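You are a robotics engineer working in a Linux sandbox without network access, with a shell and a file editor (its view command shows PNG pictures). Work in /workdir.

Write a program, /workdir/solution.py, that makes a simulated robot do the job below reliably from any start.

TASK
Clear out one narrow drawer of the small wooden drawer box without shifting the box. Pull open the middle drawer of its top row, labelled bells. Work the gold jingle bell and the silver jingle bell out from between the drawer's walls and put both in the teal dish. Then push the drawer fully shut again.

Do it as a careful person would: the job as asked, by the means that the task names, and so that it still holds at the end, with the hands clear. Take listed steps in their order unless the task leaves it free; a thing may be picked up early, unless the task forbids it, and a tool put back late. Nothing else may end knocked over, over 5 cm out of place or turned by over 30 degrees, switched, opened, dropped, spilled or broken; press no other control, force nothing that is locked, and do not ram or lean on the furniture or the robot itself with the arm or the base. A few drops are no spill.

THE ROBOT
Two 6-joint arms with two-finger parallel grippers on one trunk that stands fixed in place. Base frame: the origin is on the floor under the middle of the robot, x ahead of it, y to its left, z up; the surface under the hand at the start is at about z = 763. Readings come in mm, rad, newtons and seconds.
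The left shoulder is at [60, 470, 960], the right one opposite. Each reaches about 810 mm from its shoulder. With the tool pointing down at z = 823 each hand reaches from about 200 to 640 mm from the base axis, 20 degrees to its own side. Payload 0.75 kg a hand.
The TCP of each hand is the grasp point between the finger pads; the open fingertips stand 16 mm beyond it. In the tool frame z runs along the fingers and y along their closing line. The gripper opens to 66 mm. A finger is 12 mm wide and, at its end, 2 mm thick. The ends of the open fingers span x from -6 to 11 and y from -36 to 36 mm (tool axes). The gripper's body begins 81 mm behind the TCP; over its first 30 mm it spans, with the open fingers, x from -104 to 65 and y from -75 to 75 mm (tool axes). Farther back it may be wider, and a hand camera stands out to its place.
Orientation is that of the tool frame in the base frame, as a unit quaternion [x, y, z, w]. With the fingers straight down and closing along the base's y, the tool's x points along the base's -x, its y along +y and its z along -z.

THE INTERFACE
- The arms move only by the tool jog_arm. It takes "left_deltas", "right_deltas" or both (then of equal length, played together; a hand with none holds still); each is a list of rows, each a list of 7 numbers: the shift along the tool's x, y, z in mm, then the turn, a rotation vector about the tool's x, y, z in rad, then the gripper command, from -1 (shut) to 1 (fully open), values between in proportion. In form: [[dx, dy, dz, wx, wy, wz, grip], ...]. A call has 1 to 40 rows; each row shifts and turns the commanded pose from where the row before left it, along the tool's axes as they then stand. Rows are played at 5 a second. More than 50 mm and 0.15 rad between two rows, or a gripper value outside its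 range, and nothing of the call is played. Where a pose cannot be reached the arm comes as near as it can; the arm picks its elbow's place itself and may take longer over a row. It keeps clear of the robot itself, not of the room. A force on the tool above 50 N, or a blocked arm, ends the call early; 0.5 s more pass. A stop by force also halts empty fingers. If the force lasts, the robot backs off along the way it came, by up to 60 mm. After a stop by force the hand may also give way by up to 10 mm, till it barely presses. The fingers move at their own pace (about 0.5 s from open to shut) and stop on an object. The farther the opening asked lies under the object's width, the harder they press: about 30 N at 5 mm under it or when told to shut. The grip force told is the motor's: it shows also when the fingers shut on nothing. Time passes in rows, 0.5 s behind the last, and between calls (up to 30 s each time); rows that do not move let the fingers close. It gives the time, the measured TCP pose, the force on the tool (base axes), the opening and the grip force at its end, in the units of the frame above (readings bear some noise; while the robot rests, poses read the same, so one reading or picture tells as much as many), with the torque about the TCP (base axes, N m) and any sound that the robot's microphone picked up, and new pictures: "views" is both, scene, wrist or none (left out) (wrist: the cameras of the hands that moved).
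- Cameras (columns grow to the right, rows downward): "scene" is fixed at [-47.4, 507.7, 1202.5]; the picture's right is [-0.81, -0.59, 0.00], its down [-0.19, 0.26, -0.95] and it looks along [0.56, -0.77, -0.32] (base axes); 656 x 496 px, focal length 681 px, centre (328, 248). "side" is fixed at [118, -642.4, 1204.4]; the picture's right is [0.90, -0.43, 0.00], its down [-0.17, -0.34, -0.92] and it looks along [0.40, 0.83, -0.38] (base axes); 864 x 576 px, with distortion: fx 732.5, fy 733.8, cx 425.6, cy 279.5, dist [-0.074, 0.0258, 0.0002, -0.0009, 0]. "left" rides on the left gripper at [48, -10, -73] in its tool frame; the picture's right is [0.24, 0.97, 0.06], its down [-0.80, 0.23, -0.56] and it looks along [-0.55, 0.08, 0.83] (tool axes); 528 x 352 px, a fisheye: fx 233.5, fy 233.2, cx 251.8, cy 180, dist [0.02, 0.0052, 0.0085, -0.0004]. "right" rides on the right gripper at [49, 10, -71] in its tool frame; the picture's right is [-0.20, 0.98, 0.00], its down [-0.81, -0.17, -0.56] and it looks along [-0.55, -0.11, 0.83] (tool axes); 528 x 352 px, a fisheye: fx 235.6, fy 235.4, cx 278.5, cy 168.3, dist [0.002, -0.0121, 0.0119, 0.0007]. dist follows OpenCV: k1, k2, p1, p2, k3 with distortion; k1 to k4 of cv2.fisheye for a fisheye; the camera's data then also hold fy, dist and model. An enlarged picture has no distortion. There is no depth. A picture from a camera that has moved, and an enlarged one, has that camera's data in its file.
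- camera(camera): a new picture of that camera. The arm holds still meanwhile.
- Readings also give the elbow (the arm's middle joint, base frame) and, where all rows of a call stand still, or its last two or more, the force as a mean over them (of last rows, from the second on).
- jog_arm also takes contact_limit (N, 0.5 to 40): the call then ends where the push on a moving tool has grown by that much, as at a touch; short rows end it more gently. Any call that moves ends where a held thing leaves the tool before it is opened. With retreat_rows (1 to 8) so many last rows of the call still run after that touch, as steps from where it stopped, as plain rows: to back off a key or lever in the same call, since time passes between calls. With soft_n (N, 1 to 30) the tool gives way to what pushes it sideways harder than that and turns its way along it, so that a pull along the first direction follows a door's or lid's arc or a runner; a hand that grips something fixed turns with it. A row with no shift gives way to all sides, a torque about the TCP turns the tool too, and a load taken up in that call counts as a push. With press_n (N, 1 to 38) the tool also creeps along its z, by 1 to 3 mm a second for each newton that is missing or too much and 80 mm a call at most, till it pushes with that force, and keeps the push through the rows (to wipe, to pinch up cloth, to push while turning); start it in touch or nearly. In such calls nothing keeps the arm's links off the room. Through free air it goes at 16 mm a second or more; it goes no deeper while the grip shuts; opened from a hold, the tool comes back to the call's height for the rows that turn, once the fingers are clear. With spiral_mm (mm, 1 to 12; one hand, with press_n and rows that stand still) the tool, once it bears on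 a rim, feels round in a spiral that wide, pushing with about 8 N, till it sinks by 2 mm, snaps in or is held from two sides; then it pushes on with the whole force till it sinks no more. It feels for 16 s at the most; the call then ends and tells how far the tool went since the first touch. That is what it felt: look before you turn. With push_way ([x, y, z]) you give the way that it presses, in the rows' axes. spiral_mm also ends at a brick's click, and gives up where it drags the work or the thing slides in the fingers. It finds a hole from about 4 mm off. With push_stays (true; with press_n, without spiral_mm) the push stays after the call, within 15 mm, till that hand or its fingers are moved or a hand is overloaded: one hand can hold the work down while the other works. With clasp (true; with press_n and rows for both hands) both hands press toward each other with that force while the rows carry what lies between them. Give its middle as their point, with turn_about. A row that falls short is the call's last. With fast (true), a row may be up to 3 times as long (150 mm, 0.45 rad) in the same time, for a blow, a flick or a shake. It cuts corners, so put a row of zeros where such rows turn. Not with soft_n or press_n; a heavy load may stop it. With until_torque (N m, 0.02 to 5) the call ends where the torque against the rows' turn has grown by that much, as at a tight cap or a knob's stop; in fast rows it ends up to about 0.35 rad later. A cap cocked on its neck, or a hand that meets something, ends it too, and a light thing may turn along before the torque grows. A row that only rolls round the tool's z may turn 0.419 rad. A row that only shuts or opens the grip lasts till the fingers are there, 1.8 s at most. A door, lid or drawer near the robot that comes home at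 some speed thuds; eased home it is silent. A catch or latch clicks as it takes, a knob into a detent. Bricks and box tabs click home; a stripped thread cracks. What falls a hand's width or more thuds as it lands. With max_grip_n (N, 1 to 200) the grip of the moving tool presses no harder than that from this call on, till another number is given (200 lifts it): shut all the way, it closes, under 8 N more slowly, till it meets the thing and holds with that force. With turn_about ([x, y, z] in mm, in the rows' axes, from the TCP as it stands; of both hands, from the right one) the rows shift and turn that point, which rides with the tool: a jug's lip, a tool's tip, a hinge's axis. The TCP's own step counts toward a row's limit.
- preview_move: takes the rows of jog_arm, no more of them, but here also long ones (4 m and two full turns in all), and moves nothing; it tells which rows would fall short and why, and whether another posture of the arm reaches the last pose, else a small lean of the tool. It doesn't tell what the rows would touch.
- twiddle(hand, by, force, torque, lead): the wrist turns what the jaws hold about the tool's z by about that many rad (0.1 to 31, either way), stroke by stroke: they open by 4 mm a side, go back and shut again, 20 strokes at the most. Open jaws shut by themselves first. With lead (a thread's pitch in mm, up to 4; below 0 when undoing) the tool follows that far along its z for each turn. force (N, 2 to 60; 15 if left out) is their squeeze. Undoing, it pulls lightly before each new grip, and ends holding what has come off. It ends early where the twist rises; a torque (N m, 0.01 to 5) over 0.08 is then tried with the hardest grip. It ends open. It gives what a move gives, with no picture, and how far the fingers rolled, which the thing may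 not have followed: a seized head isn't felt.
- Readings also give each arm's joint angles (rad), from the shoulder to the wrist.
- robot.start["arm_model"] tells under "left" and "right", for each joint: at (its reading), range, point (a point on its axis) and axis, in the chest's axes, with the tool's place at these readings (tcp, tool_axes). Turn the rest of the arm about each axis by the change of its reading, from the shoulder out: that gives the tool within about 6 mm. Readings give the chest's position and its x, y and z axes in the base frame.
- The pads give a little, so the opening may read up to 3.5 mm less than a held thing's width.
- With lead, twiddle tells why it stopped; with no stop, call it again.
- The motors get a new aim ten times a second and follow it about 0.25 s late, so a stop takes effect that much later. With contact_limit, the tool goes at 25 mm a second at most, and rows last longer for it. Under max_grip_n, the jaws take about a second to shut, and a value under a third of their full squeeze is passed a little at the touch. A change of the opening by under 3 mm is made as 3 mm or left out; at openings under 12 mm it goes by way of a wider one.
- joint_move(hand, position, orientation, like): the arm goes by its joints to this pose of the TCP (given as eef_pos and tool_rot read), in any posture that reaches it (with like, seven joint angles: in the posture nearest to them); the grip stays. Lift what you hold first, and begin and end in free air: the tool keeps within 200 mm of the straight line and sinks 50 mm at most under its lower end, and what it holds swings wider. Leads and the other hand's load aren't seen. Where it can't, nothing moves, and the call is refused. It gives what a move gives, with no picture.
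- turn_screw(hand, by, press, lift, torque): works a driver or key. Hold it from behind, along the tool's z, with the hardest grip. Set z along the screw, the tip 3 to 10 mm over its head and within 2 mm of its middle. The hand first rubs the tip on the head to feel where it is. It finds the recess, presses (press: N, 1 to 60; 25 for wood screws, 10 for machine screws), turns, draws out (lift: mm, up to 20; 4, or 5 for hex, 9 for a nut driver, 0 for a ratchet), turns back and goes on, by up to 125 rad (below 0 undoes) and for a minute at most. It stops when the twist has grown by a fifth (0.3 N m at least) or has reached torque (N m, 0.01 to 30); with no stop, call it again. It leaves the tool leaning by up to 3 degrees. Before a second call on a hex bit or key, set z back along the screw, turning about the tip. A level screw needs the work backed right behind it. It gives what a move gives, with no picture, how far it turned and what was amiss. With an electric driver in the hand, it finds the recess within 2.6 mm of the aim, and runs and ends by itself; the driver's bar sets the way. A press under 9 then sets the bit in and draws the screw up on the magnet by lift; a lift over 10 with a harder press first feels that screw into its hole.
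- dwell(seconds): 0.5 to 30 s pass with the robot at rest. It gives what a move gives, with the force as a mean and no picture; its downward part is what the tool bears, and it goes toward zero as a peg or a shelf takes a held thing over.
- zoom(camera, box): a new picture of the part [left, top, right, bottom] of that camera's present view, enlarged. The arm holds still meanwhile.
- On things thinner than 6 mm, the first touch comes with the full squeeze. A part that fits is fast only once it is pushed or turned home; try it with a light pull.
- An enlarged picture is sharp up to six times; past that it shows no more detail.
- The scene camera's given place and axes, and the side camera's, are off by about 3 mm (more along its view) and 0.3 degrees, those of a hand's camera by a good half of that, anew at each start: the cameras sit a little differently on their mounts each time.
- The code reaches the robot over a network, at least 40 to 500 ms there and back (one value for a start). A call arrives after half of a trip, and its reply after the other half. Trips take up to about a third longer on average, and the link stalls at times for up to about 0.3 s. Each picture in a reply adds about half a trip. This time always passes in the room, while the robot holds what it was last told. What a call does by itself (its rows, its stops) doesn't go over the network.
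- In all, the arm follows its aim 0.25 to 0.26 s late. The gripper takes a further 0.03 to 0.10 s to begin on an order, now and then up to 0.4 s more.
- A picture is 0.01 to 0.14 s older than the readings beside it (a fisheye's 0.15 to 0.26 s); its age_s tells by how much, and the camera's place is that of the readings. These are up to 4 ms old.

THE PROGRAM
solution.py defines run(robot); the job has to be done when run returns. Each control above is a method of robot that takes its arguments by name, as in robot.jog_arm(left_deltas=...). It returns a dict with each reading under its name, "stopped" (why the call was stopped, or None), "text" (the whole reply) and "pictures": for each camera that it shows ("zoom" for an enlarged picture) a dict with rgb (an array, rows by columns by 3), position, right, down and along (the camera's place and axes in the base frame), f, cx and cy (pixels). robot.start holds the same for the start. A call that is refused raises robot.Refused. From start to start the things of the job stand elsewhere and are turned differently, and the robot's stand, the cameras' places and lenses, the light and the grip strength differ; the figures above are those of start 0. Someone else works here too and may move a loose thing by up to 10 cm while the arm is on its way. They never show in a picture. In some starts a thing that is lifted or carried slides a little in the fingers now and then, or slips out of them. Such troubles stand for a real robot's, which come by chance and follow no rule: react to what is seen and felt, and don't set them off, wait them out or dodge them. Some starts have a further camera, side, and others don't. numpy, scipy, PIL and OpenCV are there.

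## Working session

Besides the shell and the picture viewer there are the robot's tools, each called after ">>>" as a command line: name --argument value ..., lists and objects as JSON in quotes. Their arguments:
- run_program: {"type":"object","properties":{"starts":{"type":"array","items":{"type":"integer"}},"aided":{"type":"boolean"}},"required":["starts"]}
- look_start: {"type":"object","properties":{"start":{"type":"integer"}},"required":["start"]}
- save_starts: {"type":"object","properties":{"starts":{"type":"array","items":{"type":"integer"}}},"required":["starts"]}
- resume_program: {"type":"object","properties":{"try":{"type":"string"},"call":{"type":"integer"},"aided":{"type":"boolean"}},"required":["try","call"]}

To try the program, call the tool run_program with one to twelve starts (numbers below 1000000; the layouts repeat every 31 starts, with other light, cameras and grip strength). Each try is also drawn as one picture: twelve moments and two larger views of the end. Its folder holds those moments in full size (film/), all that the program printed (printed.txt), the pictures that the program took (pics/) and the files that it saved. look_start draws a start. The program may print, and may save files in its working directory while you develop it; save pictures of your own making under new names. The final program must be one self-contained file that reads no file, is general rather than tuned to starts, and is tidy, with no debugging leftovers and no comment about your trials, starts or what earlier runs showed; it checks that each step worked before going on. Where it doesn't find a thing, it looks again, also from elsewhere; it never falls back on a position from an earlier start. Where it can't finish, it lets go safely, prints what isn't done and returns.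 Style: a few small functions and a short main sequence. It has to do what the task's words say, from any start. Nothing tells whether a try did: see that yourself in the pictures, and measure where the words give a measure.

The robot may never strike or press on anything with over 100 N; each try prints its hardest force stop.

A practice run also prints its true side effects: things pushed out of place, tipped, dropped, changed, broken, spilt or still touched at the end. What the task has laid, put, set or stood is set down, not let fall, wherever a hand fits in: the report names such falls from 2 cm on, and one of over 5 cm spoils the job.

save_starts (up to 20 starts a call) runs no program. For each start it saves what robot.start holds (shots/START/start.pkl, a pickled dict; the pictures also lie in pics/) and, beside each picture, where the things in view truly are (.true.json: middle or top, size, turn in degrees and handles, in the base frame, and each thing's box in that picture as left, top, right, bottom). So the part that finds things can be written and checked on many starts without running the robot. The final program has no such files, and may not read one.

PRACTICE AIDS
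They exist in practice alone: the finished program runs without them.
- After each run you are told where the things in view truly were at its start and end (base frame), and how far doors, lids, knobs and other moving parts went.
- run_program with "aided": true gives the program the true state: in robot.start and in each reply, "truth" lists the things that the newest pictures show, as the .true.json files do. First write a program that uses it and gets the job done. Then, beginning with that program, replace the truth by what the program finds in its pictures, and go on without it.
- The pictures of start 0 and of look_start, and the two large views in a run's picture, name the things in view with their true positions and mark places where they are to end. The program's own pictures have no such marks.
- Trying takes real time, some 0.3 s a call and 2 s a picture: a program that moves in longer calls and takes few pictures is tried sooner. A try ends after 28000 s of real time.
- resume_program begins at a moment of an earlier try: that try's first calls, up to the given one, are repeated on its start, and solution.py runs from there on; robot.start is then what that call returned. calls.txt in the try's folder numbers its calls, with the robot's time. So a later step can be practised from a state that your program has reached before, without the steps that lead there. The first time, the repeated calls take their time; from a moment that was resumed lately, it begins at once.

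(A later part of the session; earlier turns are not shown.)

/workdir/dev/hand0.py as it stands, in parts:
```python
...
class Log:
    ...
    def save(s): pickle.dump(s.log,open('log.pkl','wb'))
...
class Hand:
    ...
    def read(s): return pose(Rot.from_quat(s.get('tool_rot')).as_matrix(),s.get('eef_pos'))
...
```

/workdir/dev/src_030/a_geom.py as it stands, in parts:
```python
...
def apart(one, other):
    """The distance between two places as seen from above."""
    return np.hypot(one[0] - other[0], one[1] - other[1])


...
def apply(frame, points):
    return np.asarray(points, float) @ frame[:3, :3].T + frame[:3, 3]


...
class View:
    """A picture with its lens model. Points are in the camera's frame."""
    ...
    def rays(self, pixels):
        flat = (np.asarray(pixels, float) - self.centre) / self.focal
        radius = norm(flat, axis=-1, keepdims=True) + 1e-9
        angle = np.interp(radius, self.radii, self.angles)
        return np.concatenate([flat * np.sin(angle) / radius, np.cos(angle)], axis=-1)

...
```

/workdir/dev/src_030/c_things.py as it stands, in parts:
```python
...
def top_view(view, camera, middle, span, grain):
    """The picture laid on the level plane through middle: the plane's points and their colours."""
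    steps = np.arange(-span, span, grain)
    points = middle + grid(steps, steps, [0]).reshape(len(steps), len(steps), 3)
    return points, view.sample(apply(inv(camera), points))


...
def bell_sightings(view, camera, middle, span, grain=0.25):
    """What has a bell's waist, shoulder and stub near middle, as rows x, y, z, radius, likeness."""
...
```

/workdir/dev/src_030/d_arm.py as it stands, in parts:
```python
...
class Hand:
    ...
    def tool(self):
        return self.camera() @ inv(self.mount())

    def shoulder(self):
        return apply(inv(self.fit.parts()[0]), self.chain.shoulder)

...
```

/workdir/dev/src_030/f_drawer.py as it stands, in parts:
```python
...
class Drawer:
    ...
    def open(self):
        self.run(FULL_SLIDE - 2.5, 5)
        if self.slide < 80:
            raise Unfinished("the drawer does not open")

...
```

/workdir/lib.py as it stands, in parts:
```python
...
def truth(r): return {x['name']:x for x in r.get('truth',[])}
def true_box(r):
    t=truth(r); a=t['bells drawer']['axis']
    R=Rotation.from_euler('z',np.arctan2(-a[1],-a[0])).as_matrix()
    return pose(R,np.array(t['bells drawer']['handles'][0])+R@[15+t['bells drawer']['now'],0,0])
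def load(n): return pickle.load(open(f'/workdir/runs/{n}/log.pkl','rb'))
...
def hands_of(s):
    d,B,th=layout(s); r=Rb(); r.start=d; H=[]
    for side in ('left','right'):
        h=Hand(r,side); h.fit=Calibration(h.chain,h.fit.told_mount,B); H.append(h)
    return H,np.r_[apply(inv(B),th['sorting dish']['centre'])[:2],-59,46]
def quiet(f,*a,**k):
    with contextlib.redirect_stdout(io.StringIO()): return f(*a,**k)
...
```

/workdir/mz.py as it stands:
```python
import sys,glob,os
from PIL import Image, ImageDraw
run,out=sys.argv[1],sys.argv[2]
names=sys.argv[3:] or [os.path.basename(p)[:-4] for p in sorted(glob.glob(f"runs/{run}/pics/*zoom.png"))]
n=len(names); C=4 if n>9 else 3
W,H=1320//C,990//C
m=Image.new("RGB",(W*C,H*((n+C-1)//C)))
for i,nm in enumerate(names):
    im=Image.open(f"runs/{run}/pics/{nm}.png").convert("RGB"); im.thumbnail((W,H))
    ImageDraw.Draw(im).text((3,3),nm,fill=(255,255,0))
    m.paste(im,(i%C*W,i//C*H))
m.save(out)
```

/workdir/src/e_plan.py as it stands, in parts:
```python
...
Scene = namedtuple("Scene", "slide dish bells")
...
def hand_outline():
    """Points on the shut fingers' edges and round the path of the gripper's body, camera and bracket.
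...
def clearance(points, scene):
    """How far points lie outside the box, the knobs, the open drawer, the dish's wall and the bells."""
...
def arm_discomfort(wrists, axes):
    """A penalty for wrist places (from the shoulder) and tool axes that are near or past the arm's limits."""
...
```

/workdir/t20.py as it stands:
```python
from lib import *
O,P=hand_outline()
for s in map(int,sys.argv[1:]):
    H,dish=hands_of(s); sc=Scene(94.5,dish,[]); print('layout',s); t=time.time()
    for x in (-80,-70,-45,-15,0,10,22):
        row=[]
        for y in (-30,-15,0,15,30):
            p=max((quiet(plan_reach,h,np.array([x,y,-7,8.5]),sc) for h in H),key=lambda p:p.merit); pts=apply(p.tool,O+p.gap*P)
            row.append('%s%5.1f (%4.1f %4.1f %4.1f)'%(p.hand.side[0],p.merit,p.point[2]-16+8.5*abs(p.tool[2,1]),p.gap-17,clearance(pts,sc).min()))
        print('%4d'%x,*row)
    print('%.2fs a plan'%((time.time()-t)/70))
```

```bash
cd /workdir; cat > t57.py <<'E'
import glob,re,numpy as np
T=[];F=[]
for f in sorted(glob.glob('runs/0[23]*/out.txt')):
    L=open(f).read().split('\n')
    for i,l in enumerate(L):
        if l.startswith('  bells near') and i+1<len(L) and 'TRUTH' in L[i+1]:
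            mid=np.array(re.search(r'near \[([^\]]*)\]',l).group(1).split(),float)
            ms=[np.array(eval(m)) for m in re.findall(r'\[[^\[\]]*,[^\[\]]*\]',l)]
            tb=[(np.array(m[0].split(),float),m[1]) for m in re.findall(r'jing \[([^\]]*)\] (\S+)',L[i+1])]
            kind='drawer' if mid[2]>-20 else 'dish' if mid[2]>-76 else 'table'
            span={'drawer':(58,36),'dish':(38,38),'table':(60,60)}[kind]
            got=[]
            for m in sorted(ms,key=lambda m:-m[4]):
                if np.all(abs(m[:2]-mid[:2])<span) and all(np.hypot(*(m-g)[:2])>12 for g in got):
                    got.append(m); d=[(np.hypot(*(m[:2]-t[:2])),tl) for t,tl in tb if abs(t[2]-mid[2])<15]
                    (T if d and min(d)[0]<6 else F).append((kind,m[4],m[3],f[5:18],min(d)[1] if d else None,m[:2].tolist()))
for k in ('drawer','dish','table'):
    t=sorted([x for x in T if x[0]==k],key=lambda x:x[1]); ff=sorted([x for x in F if x[0]==k],key=lambda x:-x[1])
    print(k,len(t),len(ff),np.percentile([x[1] for x in t],[1,5,25,50]).round(2))
    print(' true low',*[x[1:5] for x in t[:14]]); print(' false high',*[x[1:4]+(x[5],) for x in ff[:8]])
E
python t57.py | sed 's/np.float64//g'
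```

```text
drawer 149 195 [0.68 0.83 1.04 1.21]
 true low ((0.61), (7.25), '022_start2037', '115') ((0.64), (7.25), '022_start2037', '115') ((0.72), (7.5), '022_start2029', '115') ((0.72), (8.0), '022_start2033', '74') ((0.76), (8.62), '022_start1012', '74') ((0.78), (7.25), '022_start2029', '115') ((0.8), (7.0), '022_start2029', '115') ((0.83), (8.0), '027_start4004', '0') ((0.83), (8.0), '027_start4004', '0') ((0.87), (9.0), '028_start4009', '0') ((0.87), (8.88), '028_start4009', '0') ((0.87), (8.0), '029_start4025', '0') ((0.88), (8.75), '022_start1012', '74') ((0.88), (9.25), '029_start4019', '0')
 false high ((1.44), (9.0), '024_start2031', [-59.67, -29.12]) ((1.44), (9.0), '024_start2031', [-59.32, -29.0]) ((1.11), (9.0), '024_start2031', [-25.42, -19.75]) ((0.57), (7.0), '022_start2029', [-108.91, -1.12]) ((0.54), (7.0), '022_start2029', [-108.39, -1.12]) ((0.54), (7.0), '022_start2029', [-107.99, -1.0]) ((0.5), (7.25), '022_start2037', [-107.2, -0.38]) ((0.47), (8.25), '029_start4015', [20.97, -35.25])
dish 133 326 [0.61 0.75 1.06 1.2 ]
 true low ((0.55), (7.75), '027_start4002', '74') ((0.6), (7.75), '027_start4002', '74') ((0.64), (7.62), '028_start4009', '34') ((0.68), (7.25), '023_start3004', '115') ((0.69), (7.75), '023_start3001', '74') ((0.73), (9.0), '029_start4018', '34') ((0.74), (9.0), '029_start4018', '34') ((0.76), (8.0), '028_start4011', '34') ((0.77), (7.88), '028_start4011', '34') ((0.8), (9.0), '029_start4015', '34') ((0.86), (8.12), '024_start3003', '115') ((0.9), (7.88), '028_start4011', '34') ((0.94), (8.25), '024_start3002', '0') ((0.97), (9.25), '029_start4028', '0')
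 false high ((1.52), (8.5), '023_start3003', [-75.75, -185.38]) ((1.51), (9.0), '024_start2031', [-105.0, -161.62]) ((1.46), (8.0), '023_start3002', [-83.0, -154.62]) ((1.46), (8.0), '023_start3002', [-82.25, -155.0]) ((1.45), (8.0), '023_start3002', [-93.13, -150.62]) ((1.45), (8.0), '023_start3002', [-89.38, -150.75]) ((1.45), (8.0), '023_start3002', [-86.0, -153.5]) ((0.64), (8.12), '024_start2031', [-99.38, -126.88])
table 22 1210 [0.78 0.87 0.92 1.22]
 true low ((0.75), (7.38), '023_start3004', '115') ((0.87), (8.88), '024_start3003', '115') ((0.89), (9.38), '023_start3005', '0') ((0.9), (8.12), '023_start3001', '74') ((0.9), (8.25), '024_start3002', '0') ((0.92), (7.5), '022_start2037', '74') ((0.94), (9.25), '023_start3005', '34') ((1.02), (8.12), '027_start4007', '0') ((1.04), (8.0), '022_start2029', '0') ((1.05), (8.0), '027_start4007', '115') ((1.06), (9.25), '024_start3006', '0') ((1.37), (8.25), '023_start3002', '0') ((1.4), (8.12), '024_start3002', '0') ((1.47), (9.38), '024_start3006', '0')
 false high ((1.54), (8.75), '023_start3003', [-75.12, -183.62]) ((1.54), (8.75), '023_start3003', [-75.25, -184.0]) ((1.53), (8.75), '023_start3003', [-77.38, -184.62]) ((1.53), (8.75), '023_start3003', [-76.12, -185.5]) ((1.41), (8.12), '023_start3002', [-82.75, -155.12]) ((1.4), (8.12), '023_start3002', [-81.5, -155.62]) ((1.4), (8.12), '023_start3002', [-82.5, -153.12]) ((1.39), (8.0), '023_start3002', [-92.88, -150.62])
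```

```bash
cd /workdir
python t20.py 10; cat t21.py; python t21.py 2>&1 | tail -60 | cut -c1-150; sed -n 112,220p runs/031_start6210/calls.txt | awk '{printf "%s:%s:%s ",$1,$2,substr($4,1,1)}'; ls runs/031_start6210/film
```

```text
layout 10
 -80 l-11.6 ( 2.0  5.5 -1.0) r -4.6 (-2.7  5.6  1.7) r -1.4 (-5.6  8.6  4.6) r -3.6 (-1.6  6.0  4.0) r-11.4 ( 2.0  5.5 -1.0)
 -70 r -6.6 (-1.1  5.7  0.4) r -3.1 (-2.4  6.0  3.8) r -0.5 (-6.4  8.7  5.8) r -3.0 (-1.7  6.3  4.9) r -6.7 (-1.0  6.4  0.2)
 -45 r -1.2 (-5.4  9.2  4.9) r -0.5 (-5.7  8.9  6.5) r -0.5 (-5.7  8.9  6.5) r -0.5 (-5.7  8.9  6.5) r -1.2 (-5.3  9.1  4.9)
 -15 r -8.1 (-0.7  5.9 -0.0) r -3.4 (-2.0  5.9  3.9) r -1.1 (-5.9  7.5  5.1) r -3.3 (-1.6  6.3  4.4) r -8.7 ( 2.0  5.6  1.3)
   0 l-11.3 ( 1.2  5.5 -1.2) r -4.8 (-3.0  5.5  2.0) r -3.3 (-4.3  7.3  2.6) r -4.8 (-3.1  5.6  2.0) r-15.2 (-5.2 11.0 -4.1)
  10 l-14.5 ( 1.2  5.9 -2.8) r -6.4 (-2.9  6.4  0.6) r -4.3 (-4.9  5.9  1.9) r -6.5 (-2.3  7.7  0.2) r-17.9 (-0.8  9.4 -4.7)
  22 l-24.0 ( 2.0  6.5 -5.6) r-12.6 ( 1.7  9.1 -1.8) l-10.2 (-0.3  7.5 -1.0) r-14.6 ( 1.7  9.0 -2.4) l-28.0 ( 0.2  6.2 -6.8)
1.51s a plan
import pickle,glob,sys,numpy as np
from scipy.spatial.transform import Rotation
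np.set_printoptions(suppress=True,precision=1,linewidth=200)
for d in sorted(glob.glob('runs/%s*'%(sys.argv[1] if len(sys.argv)>1 else ''))):
    try: log=pickle.load(open(d+'/log.pkl','rb'))
    except Exception: continue
    t={x['name']:x for x in log[0][2].get('truth',[])}
    if 'bells drawer' not in t: continue
    a=t['bells drawer']['axis']; R=Rotation.from_euler('z',np.arctan2(-a[1],-a[0])).as_matrix()
    o=np.array(t['bells drawer']['handles'][0])+R@[15+t['bells drawer']['now'],0,0]
    for i,(n,k,r) in enumerate(log):
        b=[x for x in r.get('truth',[]) if x['name']=='jingle bell']; dr=[x for x in r.get('truth',[]) if x['name']=='bells drawer']
        if len(b)==2 and dr:
            print(d[5:],i,*[(np.array(x['centre'])-o)@R+[dr[0]['now'],0,0] for x in b],b[0].get('size'),b[1].get('size')); break
print(t['bells drawer'], t['small drawer box'])
012_start26 65 [35.9 29.9 -6. ] [60.5 -2.9 -6. ] [16.0, 16.0, 17.0] [16.0, 16.0, 17.0]
013_start11 61 [93.6 20.  -5. ] [61.4 -6.3 -5. ] [17.0, 17.0, 18.0] [17.0, 17.0, 18.0]
013_start12 65 [42.8 21.5 -6. ] [ 55.1 -21.   -6. ] [17.0, 17.0, 18.0] [17.0, 17.0, 18.0]
013_start17 62 [ 36.1 -17.3  -5. ] [ 64.3 -26.5  -5. ] [16.0, 16.0, 17.0] [16.0, 16.0, 17.0]
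013_start21 56 [48.9 17.2 -4. ] [ 59.4 -23.3  -4. ] [18.0, 18.0, 19.0] [18.0, 18.0, 19.0]
013_start25 62 [22.4  8.  -6. ] [62.3 -8.8 -6. ] [16.0, 16.0, 17.0] [16.0, 16.0, 17.0]
013_start29 58 [46.  16.3 -4. ] [ 45. -29.  -4.] [18.0, 18.0, 19.0] [18.0, 18.0, 19.0]
013_start30 65 [37.6 27.6 -5. ] [ 44.  -15.9  -5. ] [18.0, 18.0, 19.0] [18.0, 18.0, 19.0]
013_start4 60 [38.6 28.8 -5. ] [61.8 -7.6 -5. ] [18.0, 18.0, 19.0] [18.0, 18.0, 19.0]
015_start9 71 [22.2 22.5 -4. ] [57.4 -9.7 -4. ] [18.0, 18.0, 19.0] [18.0, 18.0, 19.0]
016_start9 70 [21.3 23.6 -4. ] [57.4 -9.7 -4. ] [18.0, 18.0, 19.0] [18.0, 18.0, 19.0]
017_start11 65 [39.  24.2 -5. ] [61.2 -6.3 -5. ] [17.0, 17.0, 18.0] [17.0, 17.0, 18.0]
017_start21 57 [49.9 17.2 -4. ] [ 60.4 -23.2  -4. ] [18.0, 18.0, 19.0] [18.0, 18.0, 19.0]
017_start29 60 [46.9 17.4 -4. ] [ 47.  -28.8  -4. ] [18.0, 18.0, 19.0] [18.0, 18.0, 19.0]
017_start9 64 [22.2 22.5 -4. ] [57.4 -9.7 -4. ] [18.0, 18.0, 19.0] [18.0, 18.0, 19.0]
022_start1012 68 [47.6 22.2 -4. ] [ 61.  -14.8  -4. ] [19.0, 19.0, 19.0] [19.0, 19.0, 19.0]
022_start2029 58 [45. 14. -5.] [ 59. -11.  -5.] [16.0, 16.0, 17.0] [16.0, 16.0, 17.0]
022_start2033 64 [ 43.1 -11.6  -5. ] [ 62.9 -29.8  -5. ] [17.0, 17.0, 18.0] [17.0, 17.0, 18.0]
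022_start2037 63 [26.9 10.  -6. ] [ 55.4 -13.5  -6. ] [16.0, 16.0, 17.0] [16.0, 16.0, 17.0]
023_start3001 62 [23.5  9.8 -6. ] [63.4 -7.  -6. ] [16.0, 16.0, 17.0] [16.0, 16.0, 17.0]
023_start3004 69 [26.8 15.5 -5. ] [45.1 -8.3 -5. ] [16.0, 16.0, 17.0] [16.0, 16.0, 17.0]
023_start3005 63 [47.  18.7 -4. ] [ 48.2 -27.5  -4. ] [18.0, 18.0, 19.0] [18.0, 18.0, 19.0]
024_start2031 76 [ 25.5 -27.6  -4. ] [ 59.1 -18.9  -4. ] [18.0, 18.0, 19.0] [18.0, 18.0, 19.0]
024_start3002 73 [33.5 28.9 -6. ] [58.2 -3.9 -6. ] [16.0, 16.0, 17.0] [16.0, 16.0, 17.0]
024_start3003 65 [27. 16. -5.] [56.6 -5.6 -5. ] [17.0, 17.0, 18.0] [17.0, 17.0, 18.0]
024_start3006 64 [37.4 27.5 -5. ] [ 43.8 -16.   -5. ] [18.0, 18.0, 19.0] [18.0, 18.0, 19.0]
024_start3007 60 [29.9  4.5 -5. ] [ 69.2 -18.7  -5. ] [18.0, 18.0, 19.0] [18.0, 18.0, 19.0]
026_start12 58 [43.4 21.5 -6. ] [ 54.7 -22.   -6. ] [17.0, 17.0, 18.0] [17.0, 17.0, 18.0]
027_start4000 64 [29.3  6.5 -5. ] [ 54.5 -11.2  -5. ] [16.0, 16.0, 17.0] [16.0, 16.0, 17.0]
027_start4001 62 [28.  20.1 -5. ] [56.2 -4.2 -5. ] [17.0, 17.0, 18.0] [17.0, 17.0, 18.0]
027_start4002 55 [109.1   4.2  -5. ] [ 49.1 -24.2  -5. ] [18.0, 18.0, 19.0] [18.0, 18.0, 19.0]
027_start4003 63 [98.2  9.5 -5. ] [58.9 -6.7 -5. ] [18.0, 18.0, 19.0] [18.0, 18.0, 19.0]
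027_start4004 58 [34.2 22.1 -5. ] [ 62.8 -27.1  -5. ] [16.0, 16.0, 17.0] [16.0, 16.0, 17.0]
027_start4005 67 [33.5 23.9 -5. ] [ 60.  -24.9  -5. ] [18.0, 18.0, 19.0] [18.0, 18.0, 19.0]
027_start4006 66 [30.1 14.6 -5. ] [ 50.1 -15.9  -5. ] [18.0, 18.0, 18.0] [18.0, 18.0, 18.0]
027_start4007 62 [42.1 24.2 -5. ] [ 47.2 -15.5  -5. ] [16.0, 16.0, 17.0] [16.0, 16.0, 17.0]
028_start4003 63 [100.1  18.6  -5. ] [59.5 -7.6 -5. ] [18.0, 18.0, 19.0] [18.0, 18.0, 19.0]
028_start4008 65 [22.1 23.5 -4. ] [58.2 -9.7 -4. ] [18.0, 18.0, 19.0] [18.0, 18.0, 19.0]
028_start4009 63 [40.8 22.7 -5. ] [ 59.6 -29.9  -5. ] [18.0, 18.0, 19.0] [18.0, 18.0, 19.0]
028_start4010 66 [39.1 24.2 -5. ] [61.2 -5.3 -5. ] [17.0, 17.0, 18.0] [17.0, 17.0, 18.0]
028_start4011 57 [106.7  -5.2  -6. ] [ 55.  -21.1  -6. ] [17.0, 17.0, 18.0] [17.0, 17.0, 18.0]
028_start4012 66 [29.9 27.  -5. ] [ 44.5 -16.3  -5. ] [17.0, 17.0, 17.0] [17.0, 17.0, 17.0]
028_start4013 60 [46.2 15.  -5. ] [ 60.2 -10.   -5. ] [16.0, 16.0, 17.0] [16.0, 16.0, 17.0]
028_start4016 49 [26.2 14.9 -5. ] [ 66.1 -24.7  -5. ] [16.0, 16.0, 17.0] [16.0, 16.0, 17.0]
029_start4014 59 [23.6 13.6 -4. ] [62.5 -3.8 -4. ] [18.0, 18.0, 19.0] [18.0, 18.0, 19.0]
029_start4015 64 [39.1 25.  -4. ] [ 64.4 -20.8  -4. ] [18.0, 18.0, 19.0] [18.0, 18.0, 19.0]
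029_start4017 62 [34.7 29.4 -5. ] [ 63.1 -30.8  -5. ] [17.0, 17.0, 18.0] [17.0, 17.0, 18.0]
029_start4018 60 [37.1 26.7 -4. ] [ 46.1 -24.7  -4. ] [18.0, 18.0, 19.0] [18.0, 18.0, 19.0]
029_start4019 60 [100.1  14.5  -4. ] [ 60.9 -14.8  -4. ] [19.0, 19.0, 19.0] [19.0, 19.0, 19.0]
029_start4020 60 [49.9 17.2 -4. ] [ 60.4 -23.2  -4. ] [18.0, 18.0, 19.0] [18.0, 18.0, 19.0]
029_start4021 62 [27.4 10.  -6. ] [ 55.8 -12.5  -6. ] [16.0, 16.0, 17.0] [16.0, 16.0, 17.0]
029_start4022 65 [26.6  8.  -6. ] [60.  -9.3 -6. ] [16.0, 16.0, 17.0] [16.0, 16.0, 17.0]
029_start4023 66 [31.1 26.9 -4. ] [ 63.6 -11.7  -4. ] [18.0, 18.0, 19.0] [18.0, 18.0, 19.0]
029_start4024 62 [22.8 10.  -6. ] [63.7 -6.9 -6. ] [16.0, 16.0, 17.0] [16.0, 16.0, 17.0]
029_start4025 60 [80.4 30.1 -6. ] [61.1 -3.9 -6. ] [16.0, 16.0, 17.0] [16.0, 16.0, 17.0]
029_start4028 59 [48.3 18.8 -4. ] [ 48.3 -26.5  -4. ] [18.0, 18.0, 19.0] [18.0, 18.0, 19.0]
032_start6210 63 [40.9 23.7 -5. ] [ 59.7 -28.9  -5. ] [18.0, 18.0, 19.0] [18.0, 18.0, 19.0]
032_start6212 63 [43.2 20.5 -6. ] [ 54.5 -22.   -6. ] [17.0, 17.0, 18.0] [17.0, 17.0, 18.0]
032_start6216 65 [39.5 25.  -4. ] [ 64.8 -20.8  -4. ] [18.0, 18.0, 19.0] [18.0, 18.0, 19.0]
{'name': 'bells drawer', 'centre': [551.0, -2.0, 835.0], 'handles': [[477.0, 2.0, 835.0]], 'moves': 'slides', 'axis': [-1.0, 0.05, 0.0], 'now': 0.0, '
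112:213.7:z 113:225.8:j 114:234.4:j 115:235.2:j 116:235.3:c 117:237.5:j 118:239.1:j 119:240.2:j 120:241.4:j 121:242.6:j 122:243.8:j 123:245.6:j 124:247.1:j 125:248.9:j 126:251.5:j 127:260.0:j 128:265.0:j 129:265.1:c 130:266.6:j 131:266.7:c 132:267.0:z 133:268.7:j 134:268.9:c 135:269.1:z 136:270.6:j 137:270.7:c 138:271.1:z 139:276.4:j 140:281.4:j 141:281.6:c 142:281.8:z 143:283.7:j 144:283.8:c 145:284.1:z 146:289.8:j 147:294.6:j 148:294.8:c 149:295.1:z 150:299.5:j 151:299.6:c 152:304.2:j 153:304.3:c 154:304.5:z 155:306.8:j 156:306.9:c 157:307.2:z 158:320.6:j 159:320.7:c 160:322.8:j 161:324.4:j 162:326.1:j 163:327.5:j 164:329.9:j 165:338.2:j 166:338.3:c 167:339.6:j 168:339.8:c 169:340.0:z 170:341.6:j 171:341.7:c 172:341.9:z 173:343.4:j 174:343.5:c 175:343.7:z 176:349.0:j 177:354.2:j 178:354.3:c 179:354.5:z 180:356.3:j 181:356.5:c 182:356.7:z 183:362.2:j 184:367.3:j 185:367.4:c 186:367.6:z 187:372.5:j 188:372.6:c 189:376.0:j 190:380.7:j 191:382.7:j 192:384.1:j 193:385.8:j 194:390.2:j 195:392.0:j 196:392.1:c 197:393.9:j 198:394.9:j 199:396.1:j 200:397.1:j 201:398.3:j 202:402.6:j 203:403.6:j 204:404.8:j 205:406.4:j 206:408.0:j 207:409.6:j 208:411.4:j 209:412.9:j 210:416.1:j 211:419.7:j 212:423.1:j 213:423.2:c 214:426.8:j 215:430.2:j 216:430.4:c 217:434.9:j 218:435.0:c 219:435.2:z 220:437.5:j 00_0s.png
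01_25s.png
02_55s.png
03_85s.png
04_111s.png
05_134s.png
06_182s.png
07_226s.png
08_295s.png
09_376s.png
10_442s.png
11_524s.png
```

```bash
cd /workdir; python mz.py 031_start6210 v/m.png 133_zoom 136_zoom 141_left 183_zoom 189_right 220_right 251_right 254_zoom 257_zoom
```

```text
(no output)
```

View /workdir/v/m.png

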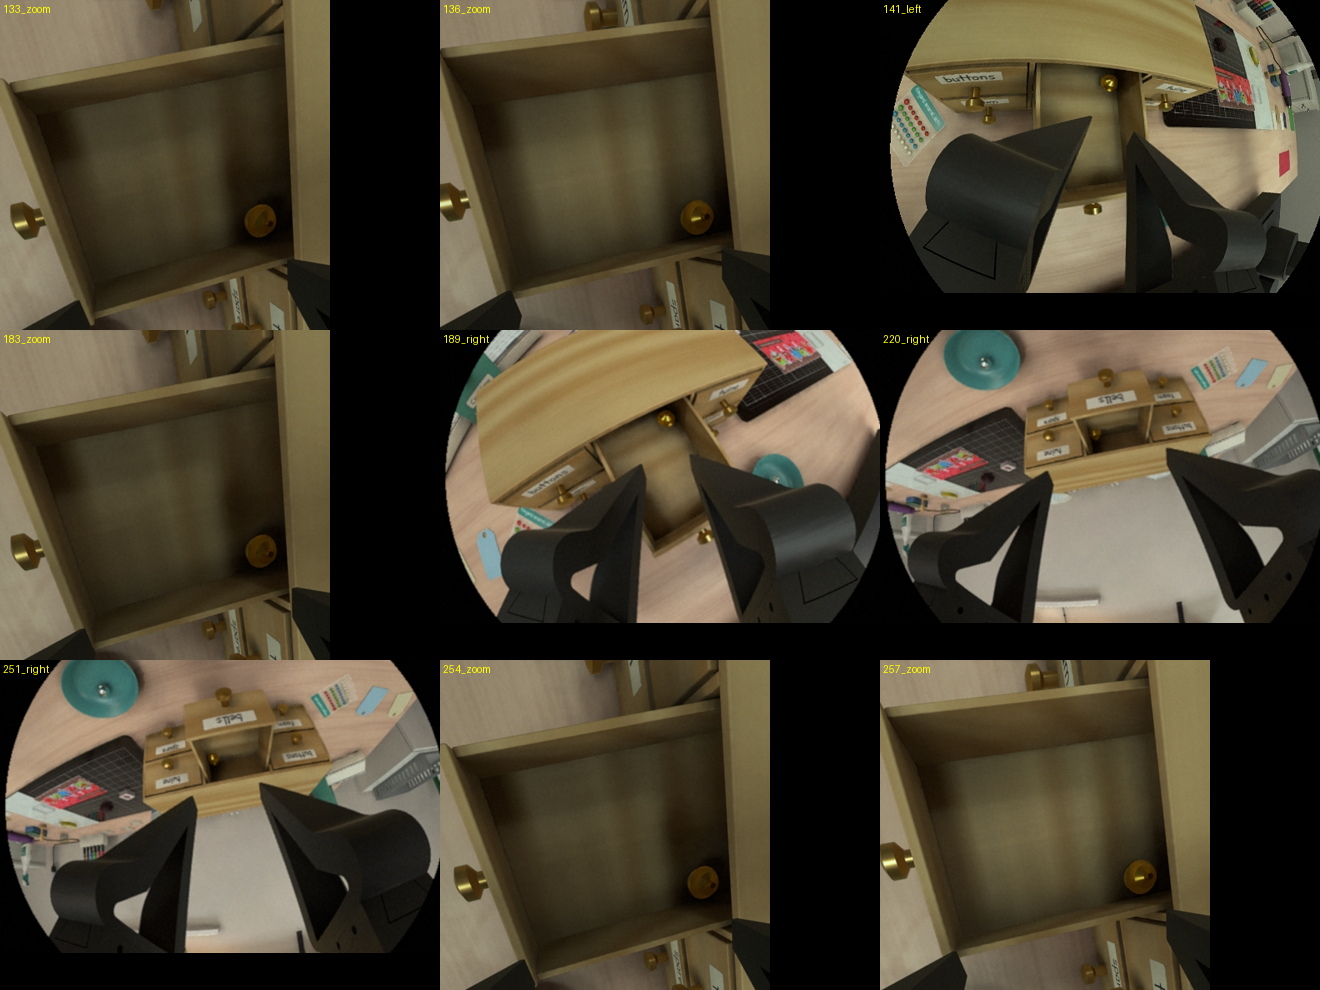

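```bash
cd /workdir; cat > t58.py <<'E'
from lib import *
O,P=hand_outline()
for s in (10,):
    H,dish=hands_of(s); sc=Scene(94,dish,[])
    for b in ([9,-29],[9,29],[12,18],[0,28],[20,0],[-80,29]):
        for h in H:
            p=quiet(plan_reach,h,np.array([*b,-7,9.]),sc); pts=apply(p.tool,O+p.gap*P); c=clearance(pts,sc)
            print(b,h.side,'merit %.1f gap %.1f shallow %.1f'%(p.merit,p.gap,p.point[2]-16+9*abs(p.tool[2,1])),'x',p.tool[:3,0].round(2).tolist(),'z',p.tool[:3,2].round(2).tolist(),'disc',[arm_discomfort((t[:3,3]-200*t[:3,2]-h.shoulder())[None],t[None,:3,:3]) for t in (p.tool,p.hover)])
            shown=[]
            for i in np.argsort(c)[:40]:
                if c[i]<c.min()+1.5 and all(norm(pts[i]-q)>22 for q in shown): shown.append(pts[i]); print('      ',(O+p.gap*P)[i],pts[i],'%.1f'%c[i])
E
python t58.py
```

```text
[9, -29] left merit -13.0 gap 23.6 shallow 1.6 x [0.72, -0.17, 0.67] z [0.58, -0.39, -0.72] disc [array([0.]), array([0.])]
       [-17.5 -51.  -65. ] [-34.1  52.6  26.6] -1.8
       [ 19.6 -37.5 -41. ] [ 1.3 24.7 36.9] -1.8
       [ 14.8  26.9 -17. ] [-13.  -42.2  28.5] -1.8
       [-50.   0. -95.] [-94.4  23.6  35.7] -1.6
       [10.  16.4  7. ] [  1.5 -41.2   6.1] -0.8
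       [ 17.5 -85.  -65. ] [ 4.2 77.4 43.9] -0.6
[9, -29] right merit -13.0 gap 23.7 shallow 1.8 x [0.72, -0.17, 0.67] z [0.58, -0.39, -0.71] disc [array([0.]), array([0.])]
       [ 19.6 -37.5 -41. ] [ 1.2 24.9 37. ] -1.7
       [-17.5 -51.  -65. ] [-34.2  52.7  26.6] -1.7
       [-50.   0. -95.] [-94.5  23.8  35.7] -1.7
       [ 14.8  27.  -17. ] [-13.2 -42.   28.6] -1.6
       [10.  16.4  7. ] [  1.3 -41.1   6.3] -0.7
       [ 17.5 -85.  -65. ] [ 4.1 77.6 43.9] -0.5
[9, 29] left merit -19.2 gap 23.7 shallow 0.8 x [0.68, -0.36, 0.64] z [0.71, 0.09, -0.7] disc [array([0.]), array([0.])]
       [ -8.3 -20.3  -2. ] [-4.2 49.6  5.1] -4.2
       [ 13.6 -24.3 -11. ] [ 5.1 44.6 26.7] -4.2
       [-17.5  85.  -65. ] [-75.7 -50.4  10.4] -4.0
       [-27.7 -11.8 -53. ] [-55.1  44.2  25.9] -3.8
       [-19.7 -11.8 -32. ] [-34.8  43.2  16.2] -2.8
[9, 29] right merit -17.0 gap 27.4 shallow -1.8 x [0.66, 0.36, 0.66] z [0.63, 0.21, -0.74] disc [array([0.]), array([0.])]
       [ 12.4 -23.5  -5. ] [-6.4 49.7 10.6] -4.7
       [ 17.8  35.4 -32. ] [ 4.2 -7.6 39.5] -4.7
       [-35. -51. -65.] [-86.8  44.9  21.4] -4.5
       [-70.  20. -95.] [-99.7 -38.6  26.9] -4.3
       [  8.2 -14.3  16. ] [ 7.9 44.3 -7. ] -3.9
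       [-24.3 -40.7 -44. ] [-62.2  43.8  13.8] -3.4
[12, 18] left merit -19.4 gap 27.3 shallow -1.6 x [-0.63, -0.18, -0.75] z [0.74, 0.15, -0.66] disc [array([0.]), array([0.])]
       [ 68.  15. -75.] [-98.8   7.    1.7] -5.2
       [ 45.  30. -90.] [-98.8  23.4  28.3] -5.2
       [ 20.2  40.6 -44. ] [-51.6  45.3  16.3] -4.9
       [ 35.  51. -65.] [-78.9  49.5  18.6] -4.9
       [ 35. -51. -65.] [-55.  -49.6  22.4] -4.8
       [-15.2  30.1 -20. ] [-9.1 45.2 27.5] -4.8
       [ 68. -30. -90.] [-99.2 -39.   13.3] -4.8
[12, 18] right merit -8.2 gap 26.8 shallow -1.1 x [0.75, 0.13, 0.65] z [0.61, 0.22, -0.76] disc [array([0.]), array([0.])]
       [ 18.4  36.5 -35. ] [  1.2 -26.3  36.1] -0.6
       [-35.  51. -65.] [-53.9 -53.8  23.1] -0.6
       [ 15.4 -29.9 -20. ] [-7.8 40.8 28.6] -0.4
       [-24.3 -40.4 -44. ] [-54.9  40.6  22. ] -0.2
[0, 28] left merit -19.3 gap 28.5 shallow -2.5 x [0.82, -0.19, 0.55] z [0.56, 0.02, -0.83] disc [array([0.]), array([0.])]
       [ -6.1 -20.1   4. ] [-7.8 49.  -1.7] -5.4
       [-25.4 -14.2 -47. ] [-53.   45.8  29.3] -5.4
       [-17.5 -14.2 -26. ] [-34.8  44.7  16.3] -4.3
       [-35.  85. -65.] [-85.4 -50.1  26.6] -4.3
[0, 28] right merit -11.0 gap 23.5 shallow 1.8 x [0.85, 0.1, 0.52] z [0.45, 0.39, -0.81] disc [array([0.]), array([0.])]
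       [-35.  51. -65.] [-53.8 -53.5  23.3] -0.9
       [ 17.5  85.  -65. ] [  0.3 -79.6  40.8] -0.8
       [ 14.2 -25.6 -14. ] [-10.6  41.2  29.7] -0.8
       [ 10.  -16.3   7. ] [-2.2 40.5  8. ] -0.1
       [ 19.6  37.5 -41. ] [ -0.4 -26.5  36.2] -0.1
[20, 0] left merit -8.9 gap 27.1 shallow 0.2 x [0.78, 0.0, 0.63] z [0.63, 0.0, -0.78] disc [array([0.1]), array([0.])]
       [ 17.8  35.3 -32. ] [ -0.3 -35.3  38.7] -0.2
       [ 17.8 -13.6 -32. ] [-0.3 13.6 38.7] -0.2
       [-27.7  40.6 -53. ] [-48.9 -40.6  26.3] -0.2
       [-24.3 -40.6 -44. ] [-40.6  40.5  21.5] -0.1
       [-35. -51. -65.] [-62.1  51.   31. ] 0.0
       [ 18.4 -36.6 -35. ] [-1.7 36.6 41.4] 1.2
[20, 0] right merit -8.9 gap 27.3 shallow 0.2 x [0.78, 0.0, 0.63] z [0.63, -0.0, -0.78] disc [array([0.]), array([0.])]
       [ 17.8 -35.4 -32. ] [-0.1 35.4 38.8] -0.4
       [ 17.8  13.6 -32. ] [ -0.1 -13.6  38.8] -0.4
       [-27.7 -40.6 -53. ] [-48.6  40.6  26.4] -0.2
       [-24.3  40.6 -44. ] [-40.3 -40.6  21.5] -0.2
       [-35.  51. -65.] [-61.8 -51.   31.1] 0.1
       [ 18.4  36.7 -35. ] [ -1.5 -36.7  41.5] 1.0
[-80, 29] left merit -20.3 gap 27.3 shallow -4.7 x [-0.99, -0.12, -0.05] z [0.06, -0.05, -1.0] disc [array([0.]), array([0.])]
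       [-3.8 16.9 10. ] [-75.4  46.6  -6.8] -6.2
       [-16.3  13.7 -23. ] [-64.6  46.5  27. ] -6.1
       [ 17.2 -13.7 -29. ] [-95.   15.6  32.6] -5.0
[-80, 29] right merit -11.7 gap 23.5 shallow 2.0 x [-0.98, 0.0, 0.21] z [-0.19, 0.4, -0.9] disc [array([0.]), array([0.])]
       [ 13.6  24.2 -11. ] [-84.4  41.1  27.7] -0.7
       [-14.   26.9 -17. ] [-56.   41.1  28.4] -0.7
       [ 9.4 15.  10. ] [-85.1  41.    4.4] -0.6
       [ 20.2 -38.8 -44. ] [-90.  -29.8  34.2] -0.0
```

```bash
cd /workdir; cat > t59.py <<'E'
from lib import *
import re
out=[]
for d in sorted(glob.glob('runs/02[2-9]*')+glob.glob('runs/032*')):
    if d[5:] in('023_start3002','023_start3003','024_start2031'): continue
    try: log=pickle.load(open(d+'/log.pkl','rb'))
    except Exception: continue
    if 'bells drawer' not in truth(log[0][2]): continue
    B=inv(true_box(log[0][2]))
    for i,(n,k,r) in enumerate(log):
        if n=='zoom' and 'cam' in k:
            tr=log[i-1][2].get('truth',[])
            bells=[(apply(B,x['centre']),x.get('tilt',0)) for x in tr if x['name']=='jingle bell']
            dish=[apply(B,x['centre']) for x in tr if 'dish' in x['name']]
            out.append(dict(run=d[5:],i=i,pic=r['pictures']['zoom'],cam=k['cam'],bells=bells,dish=dish))
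pickle.dump(out,open('v/zooms.pkl','wb')); print(len(out))
E
python t59.py; ls -la v/zooms.pkl
```

```text
602
-rw-r--r-- 1 agent agent 503935990 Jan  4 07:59 v/zooms.pkl
```

```bash
cd /workdir; cat > t60.py <<'E'
from lib import *
from PIL import Image
Z=pickle.load(open('v/zooms.pkl','rb'))
rows=[]
def feats(v,cam,s):
    pts,col=top_view(v,cam,s[:3]+[0,0,5],16,0.25)
    r=np.hypot(*(pts[...,:2]-s[:2]).T).T
    L=np.log(cv2.GaussianBlur(col,(0,0),1.0)+8); red,green,blue=L.transpose(2,0,1)
    teal=np.minimum(green-red,blue-red+0.2)
    inner=r<0.6*s[3]; ring=(r>s[3]+1)&(r<s[3]+5)
    gr=green-red
    return np.percentile(teal[inner],25),np.median(teal[ring]),np.mean(teal[inner]),L.mean(2)[inner].std(),col
for z in Z:
    v=View(z['pic']); cam=z['cam']; ray=cam[:3,:3]@v.rays(np.array(v.rgb.shape[1::-1])/2); hit=cam[:3,3]+ray*(-73.5-cam[2,3])/ray[2]
    if not z['dish'] or apart(hit,z['dish'][0])>25: continue
    mid=np.r_[z['dish'][0][:2],-73.5]
    for s in bell_sightings(v,cam,mid,50):
        if np.all(abs(s[:2]-mid[:2])<39):
            d=[(apart(s,b),t) for b,t in z['bells'] if b[2]<-50]
            rows.append((bool(d and min(d)[0]<7),min(d)[1] if d else 0,s[4],z['run'],*feats(v,cam,s)))
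for n in ('139_zoom','142_zoom'):
    p=json.load(open(f'runs/031_start6216/pics/{n}.json')); p['rgb']=np.array(Image.open(f'runs/031_start6216/pics/{n}.png').convert('RGB'))
    v=View(p)
    for s in bell_sightings(v,v.told,np.array([361,-135,762.]),55):
        if s[4]>0.5: rows.append((s[4]>1,0,s[4],'031_6216',*feats(v,v.told,s)))
pickle.dump(rows,open('v/rows.pkl','wb'))
T=[r for r in rows if r[0]]; F=[r for r in rows if not r[0]]
print(len(T),len(F))
f=lambda r:'%s tilt %s like %.2f teal25 %.2f ring %.2f mean %.2f std %.2f'%(r[3],r[1],r[2],*r[4:8])
print('true most teal',*map(f,sorted(T,key=lambda r:-r[6])[:8]),sep='\n')
print('true least std',*map(f,sorted(T,key=lambda r:r[7])[:6]),sep='\n')
print('true least like',*map(f,sorted(T,key=lambda r:r[2])[:8]),sep='\n')
print('false',*map(f,sorted(F,key=lambda r:-r[2])[:14]),sep='\n')
ims=[r[8] for r in sorted(T,key=lambda r:r[2])[:20]+sorted(T,key=lambda r:-r[6])[:10]+sorted(F,key=lambda r:-r[2])[:20]]
Image.fromarray(np.vstack([np.hstack(ims[i:i+10]) for i in range(0,50,10)]).astype(np.uint8)).save('v/m.png')
E
time python t60.py
```

```text
253 1328
true most teal
027_start4002 tilt 74 like 0.58 teal25 0.02 ring 0.48 mean 0.22 std 0.43
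027_start4002 tilt 74 like 0.62 teal25 0.02 ring 0.50 mean 0.22 std 0.42
023_start3001 tilt 74 like 0.68 teal25 -0.04 ring 0.36 mean 0.12 std 0.34
027_start4002 tilt 74 like 0.59 teal25 0.03 ring 0.57 mean 0.11 std 0.41
027_start4002 tilt 74 like 0.54 teal25 0.03 ring 0.56 mean 0.11 std 0.41
024_start3003 tilt 115 like 0.87 teal25 -0.05 ring 0.41 mean 0.07 std 0.35
023_start3001 tilt 74 like 0.72 teal25 -0.05 ring 0.40 mean 0.06 std 0.33
024_start3003 tilt 115 like 0.84 teal25 -0.08 ring 0.42 mean 0.05 std 0.32
true least std
028_start4011 tilt 34 like 0.76 teal25 -0.06 ring 0.42 mean 0.03 std 0.17
028_start4011 tilt 34 like 0.71 teal25 -0.07 ring 0.42 mean -0.01 std 0.17
028_start4011 tilt 34 like 0.74 teal25 -0.07 ring 0.42 mean -0.01 std 0.17
028_start4011 tilt 34 like 0.71 teal25 -0.07 ring 0.42 mean -0.02 std 0.18
028_start4011 tilt 34 like 0.69 teal25 -0.07 ring 0.43 mean -0.00 std 0.19
028_start4011 tilt 34 like 0.70 teal25 -0.07 ring 0.42 mean -0.01 std 0.19
true least like
027_start4002 tilt 74 like 0.54 teal25 0.03 ring 0.56 mean 0.11 std 0.41
027_start4002 tilt 74 like 0.58 teal25 0.02 ring 0.48 mean 0.22 std 0.43
027_start4002 tilt 74 like 0.59 teal25 0.03 ring 0.57 mean 0.11 std 0.41
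028_start4009 tilt 34 like 0.60 teal25 -0.02 ring 0.42 mean -0.02 std 0.34
023_start3004 tilt 115 like 0.60 teal25 -0.13 ring 0.29 mean -0.06 std 0.35
027_start4002 tilt 74 like 0.62 teal25 0.02 ring 0.50 mean 0.22 std 0.42
028_start4009 tilt 34 like 0.68 teal25 -0.17 ring 0.41 mean -0.08 std 0.36
023_start3001 tilt 74 like 0.68 teal25 -0.04 ring 0.36 mean 0.12 std 0.34
false
032_start6212 tilt 74 like 0.60 teal25 0.09 ring 0.18 mean 0.10 std 0.04
031_6216 tilt 0 like 0.57 teal25 0.55 ring 0.51 mean 0.62 std 0.06
028_start4003 tilt 0 like 0.57 teal25 0.39 ring 0.44 mean 0.44 std 0.05
031_6216 tilt 0 like 0.56 teal25 0.54 ring 0.49 mean 0.59 std 0.08
029_start4020 tilt 0 like 0.55 teal25 0.54 ring 0.43 mean 0.58 std 0.10
029_start4024 tilt 0 like 0.54 teal25 0.47 ring 0.45 mean 0.52 std 0.06
029_start4024 tilt 0 like 0.52 teal25 0.44 ring 0.44 mean 0.50 std 0.07
028_start4003 tilt 0 like 0.52 teal25 0.39 ring 0.44 mean 0.43 std 0.06
032_start6212 tilt 74 like 0.52 teal25 0.11 ring 0.24 mean 0.12 std 0.03
028_start4003 tilt 0 like 0.52 teal25 0.42 ring 0.40 mean 0.45 std 0.04
029_start4024 tilt 0 like 0.52 teal25 0.46 ring 0.49 mean 0.52 std 0.08
029_start4018 tilt 0 like 0.51 teal25 0.32 ring 0.21 mean 0.37 std 0.06
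029_start4024 tilt 0 like 0.49 teal25 0.45 ring 0.49 mean 0.52 std 0.09
028_start4003 tilt 0 like 0.48 teal25 0.40 ring 0.42 mean 0.46 std 0.08
real	1m58.946s
user	1m51.954s
sys	0m6.263s
```

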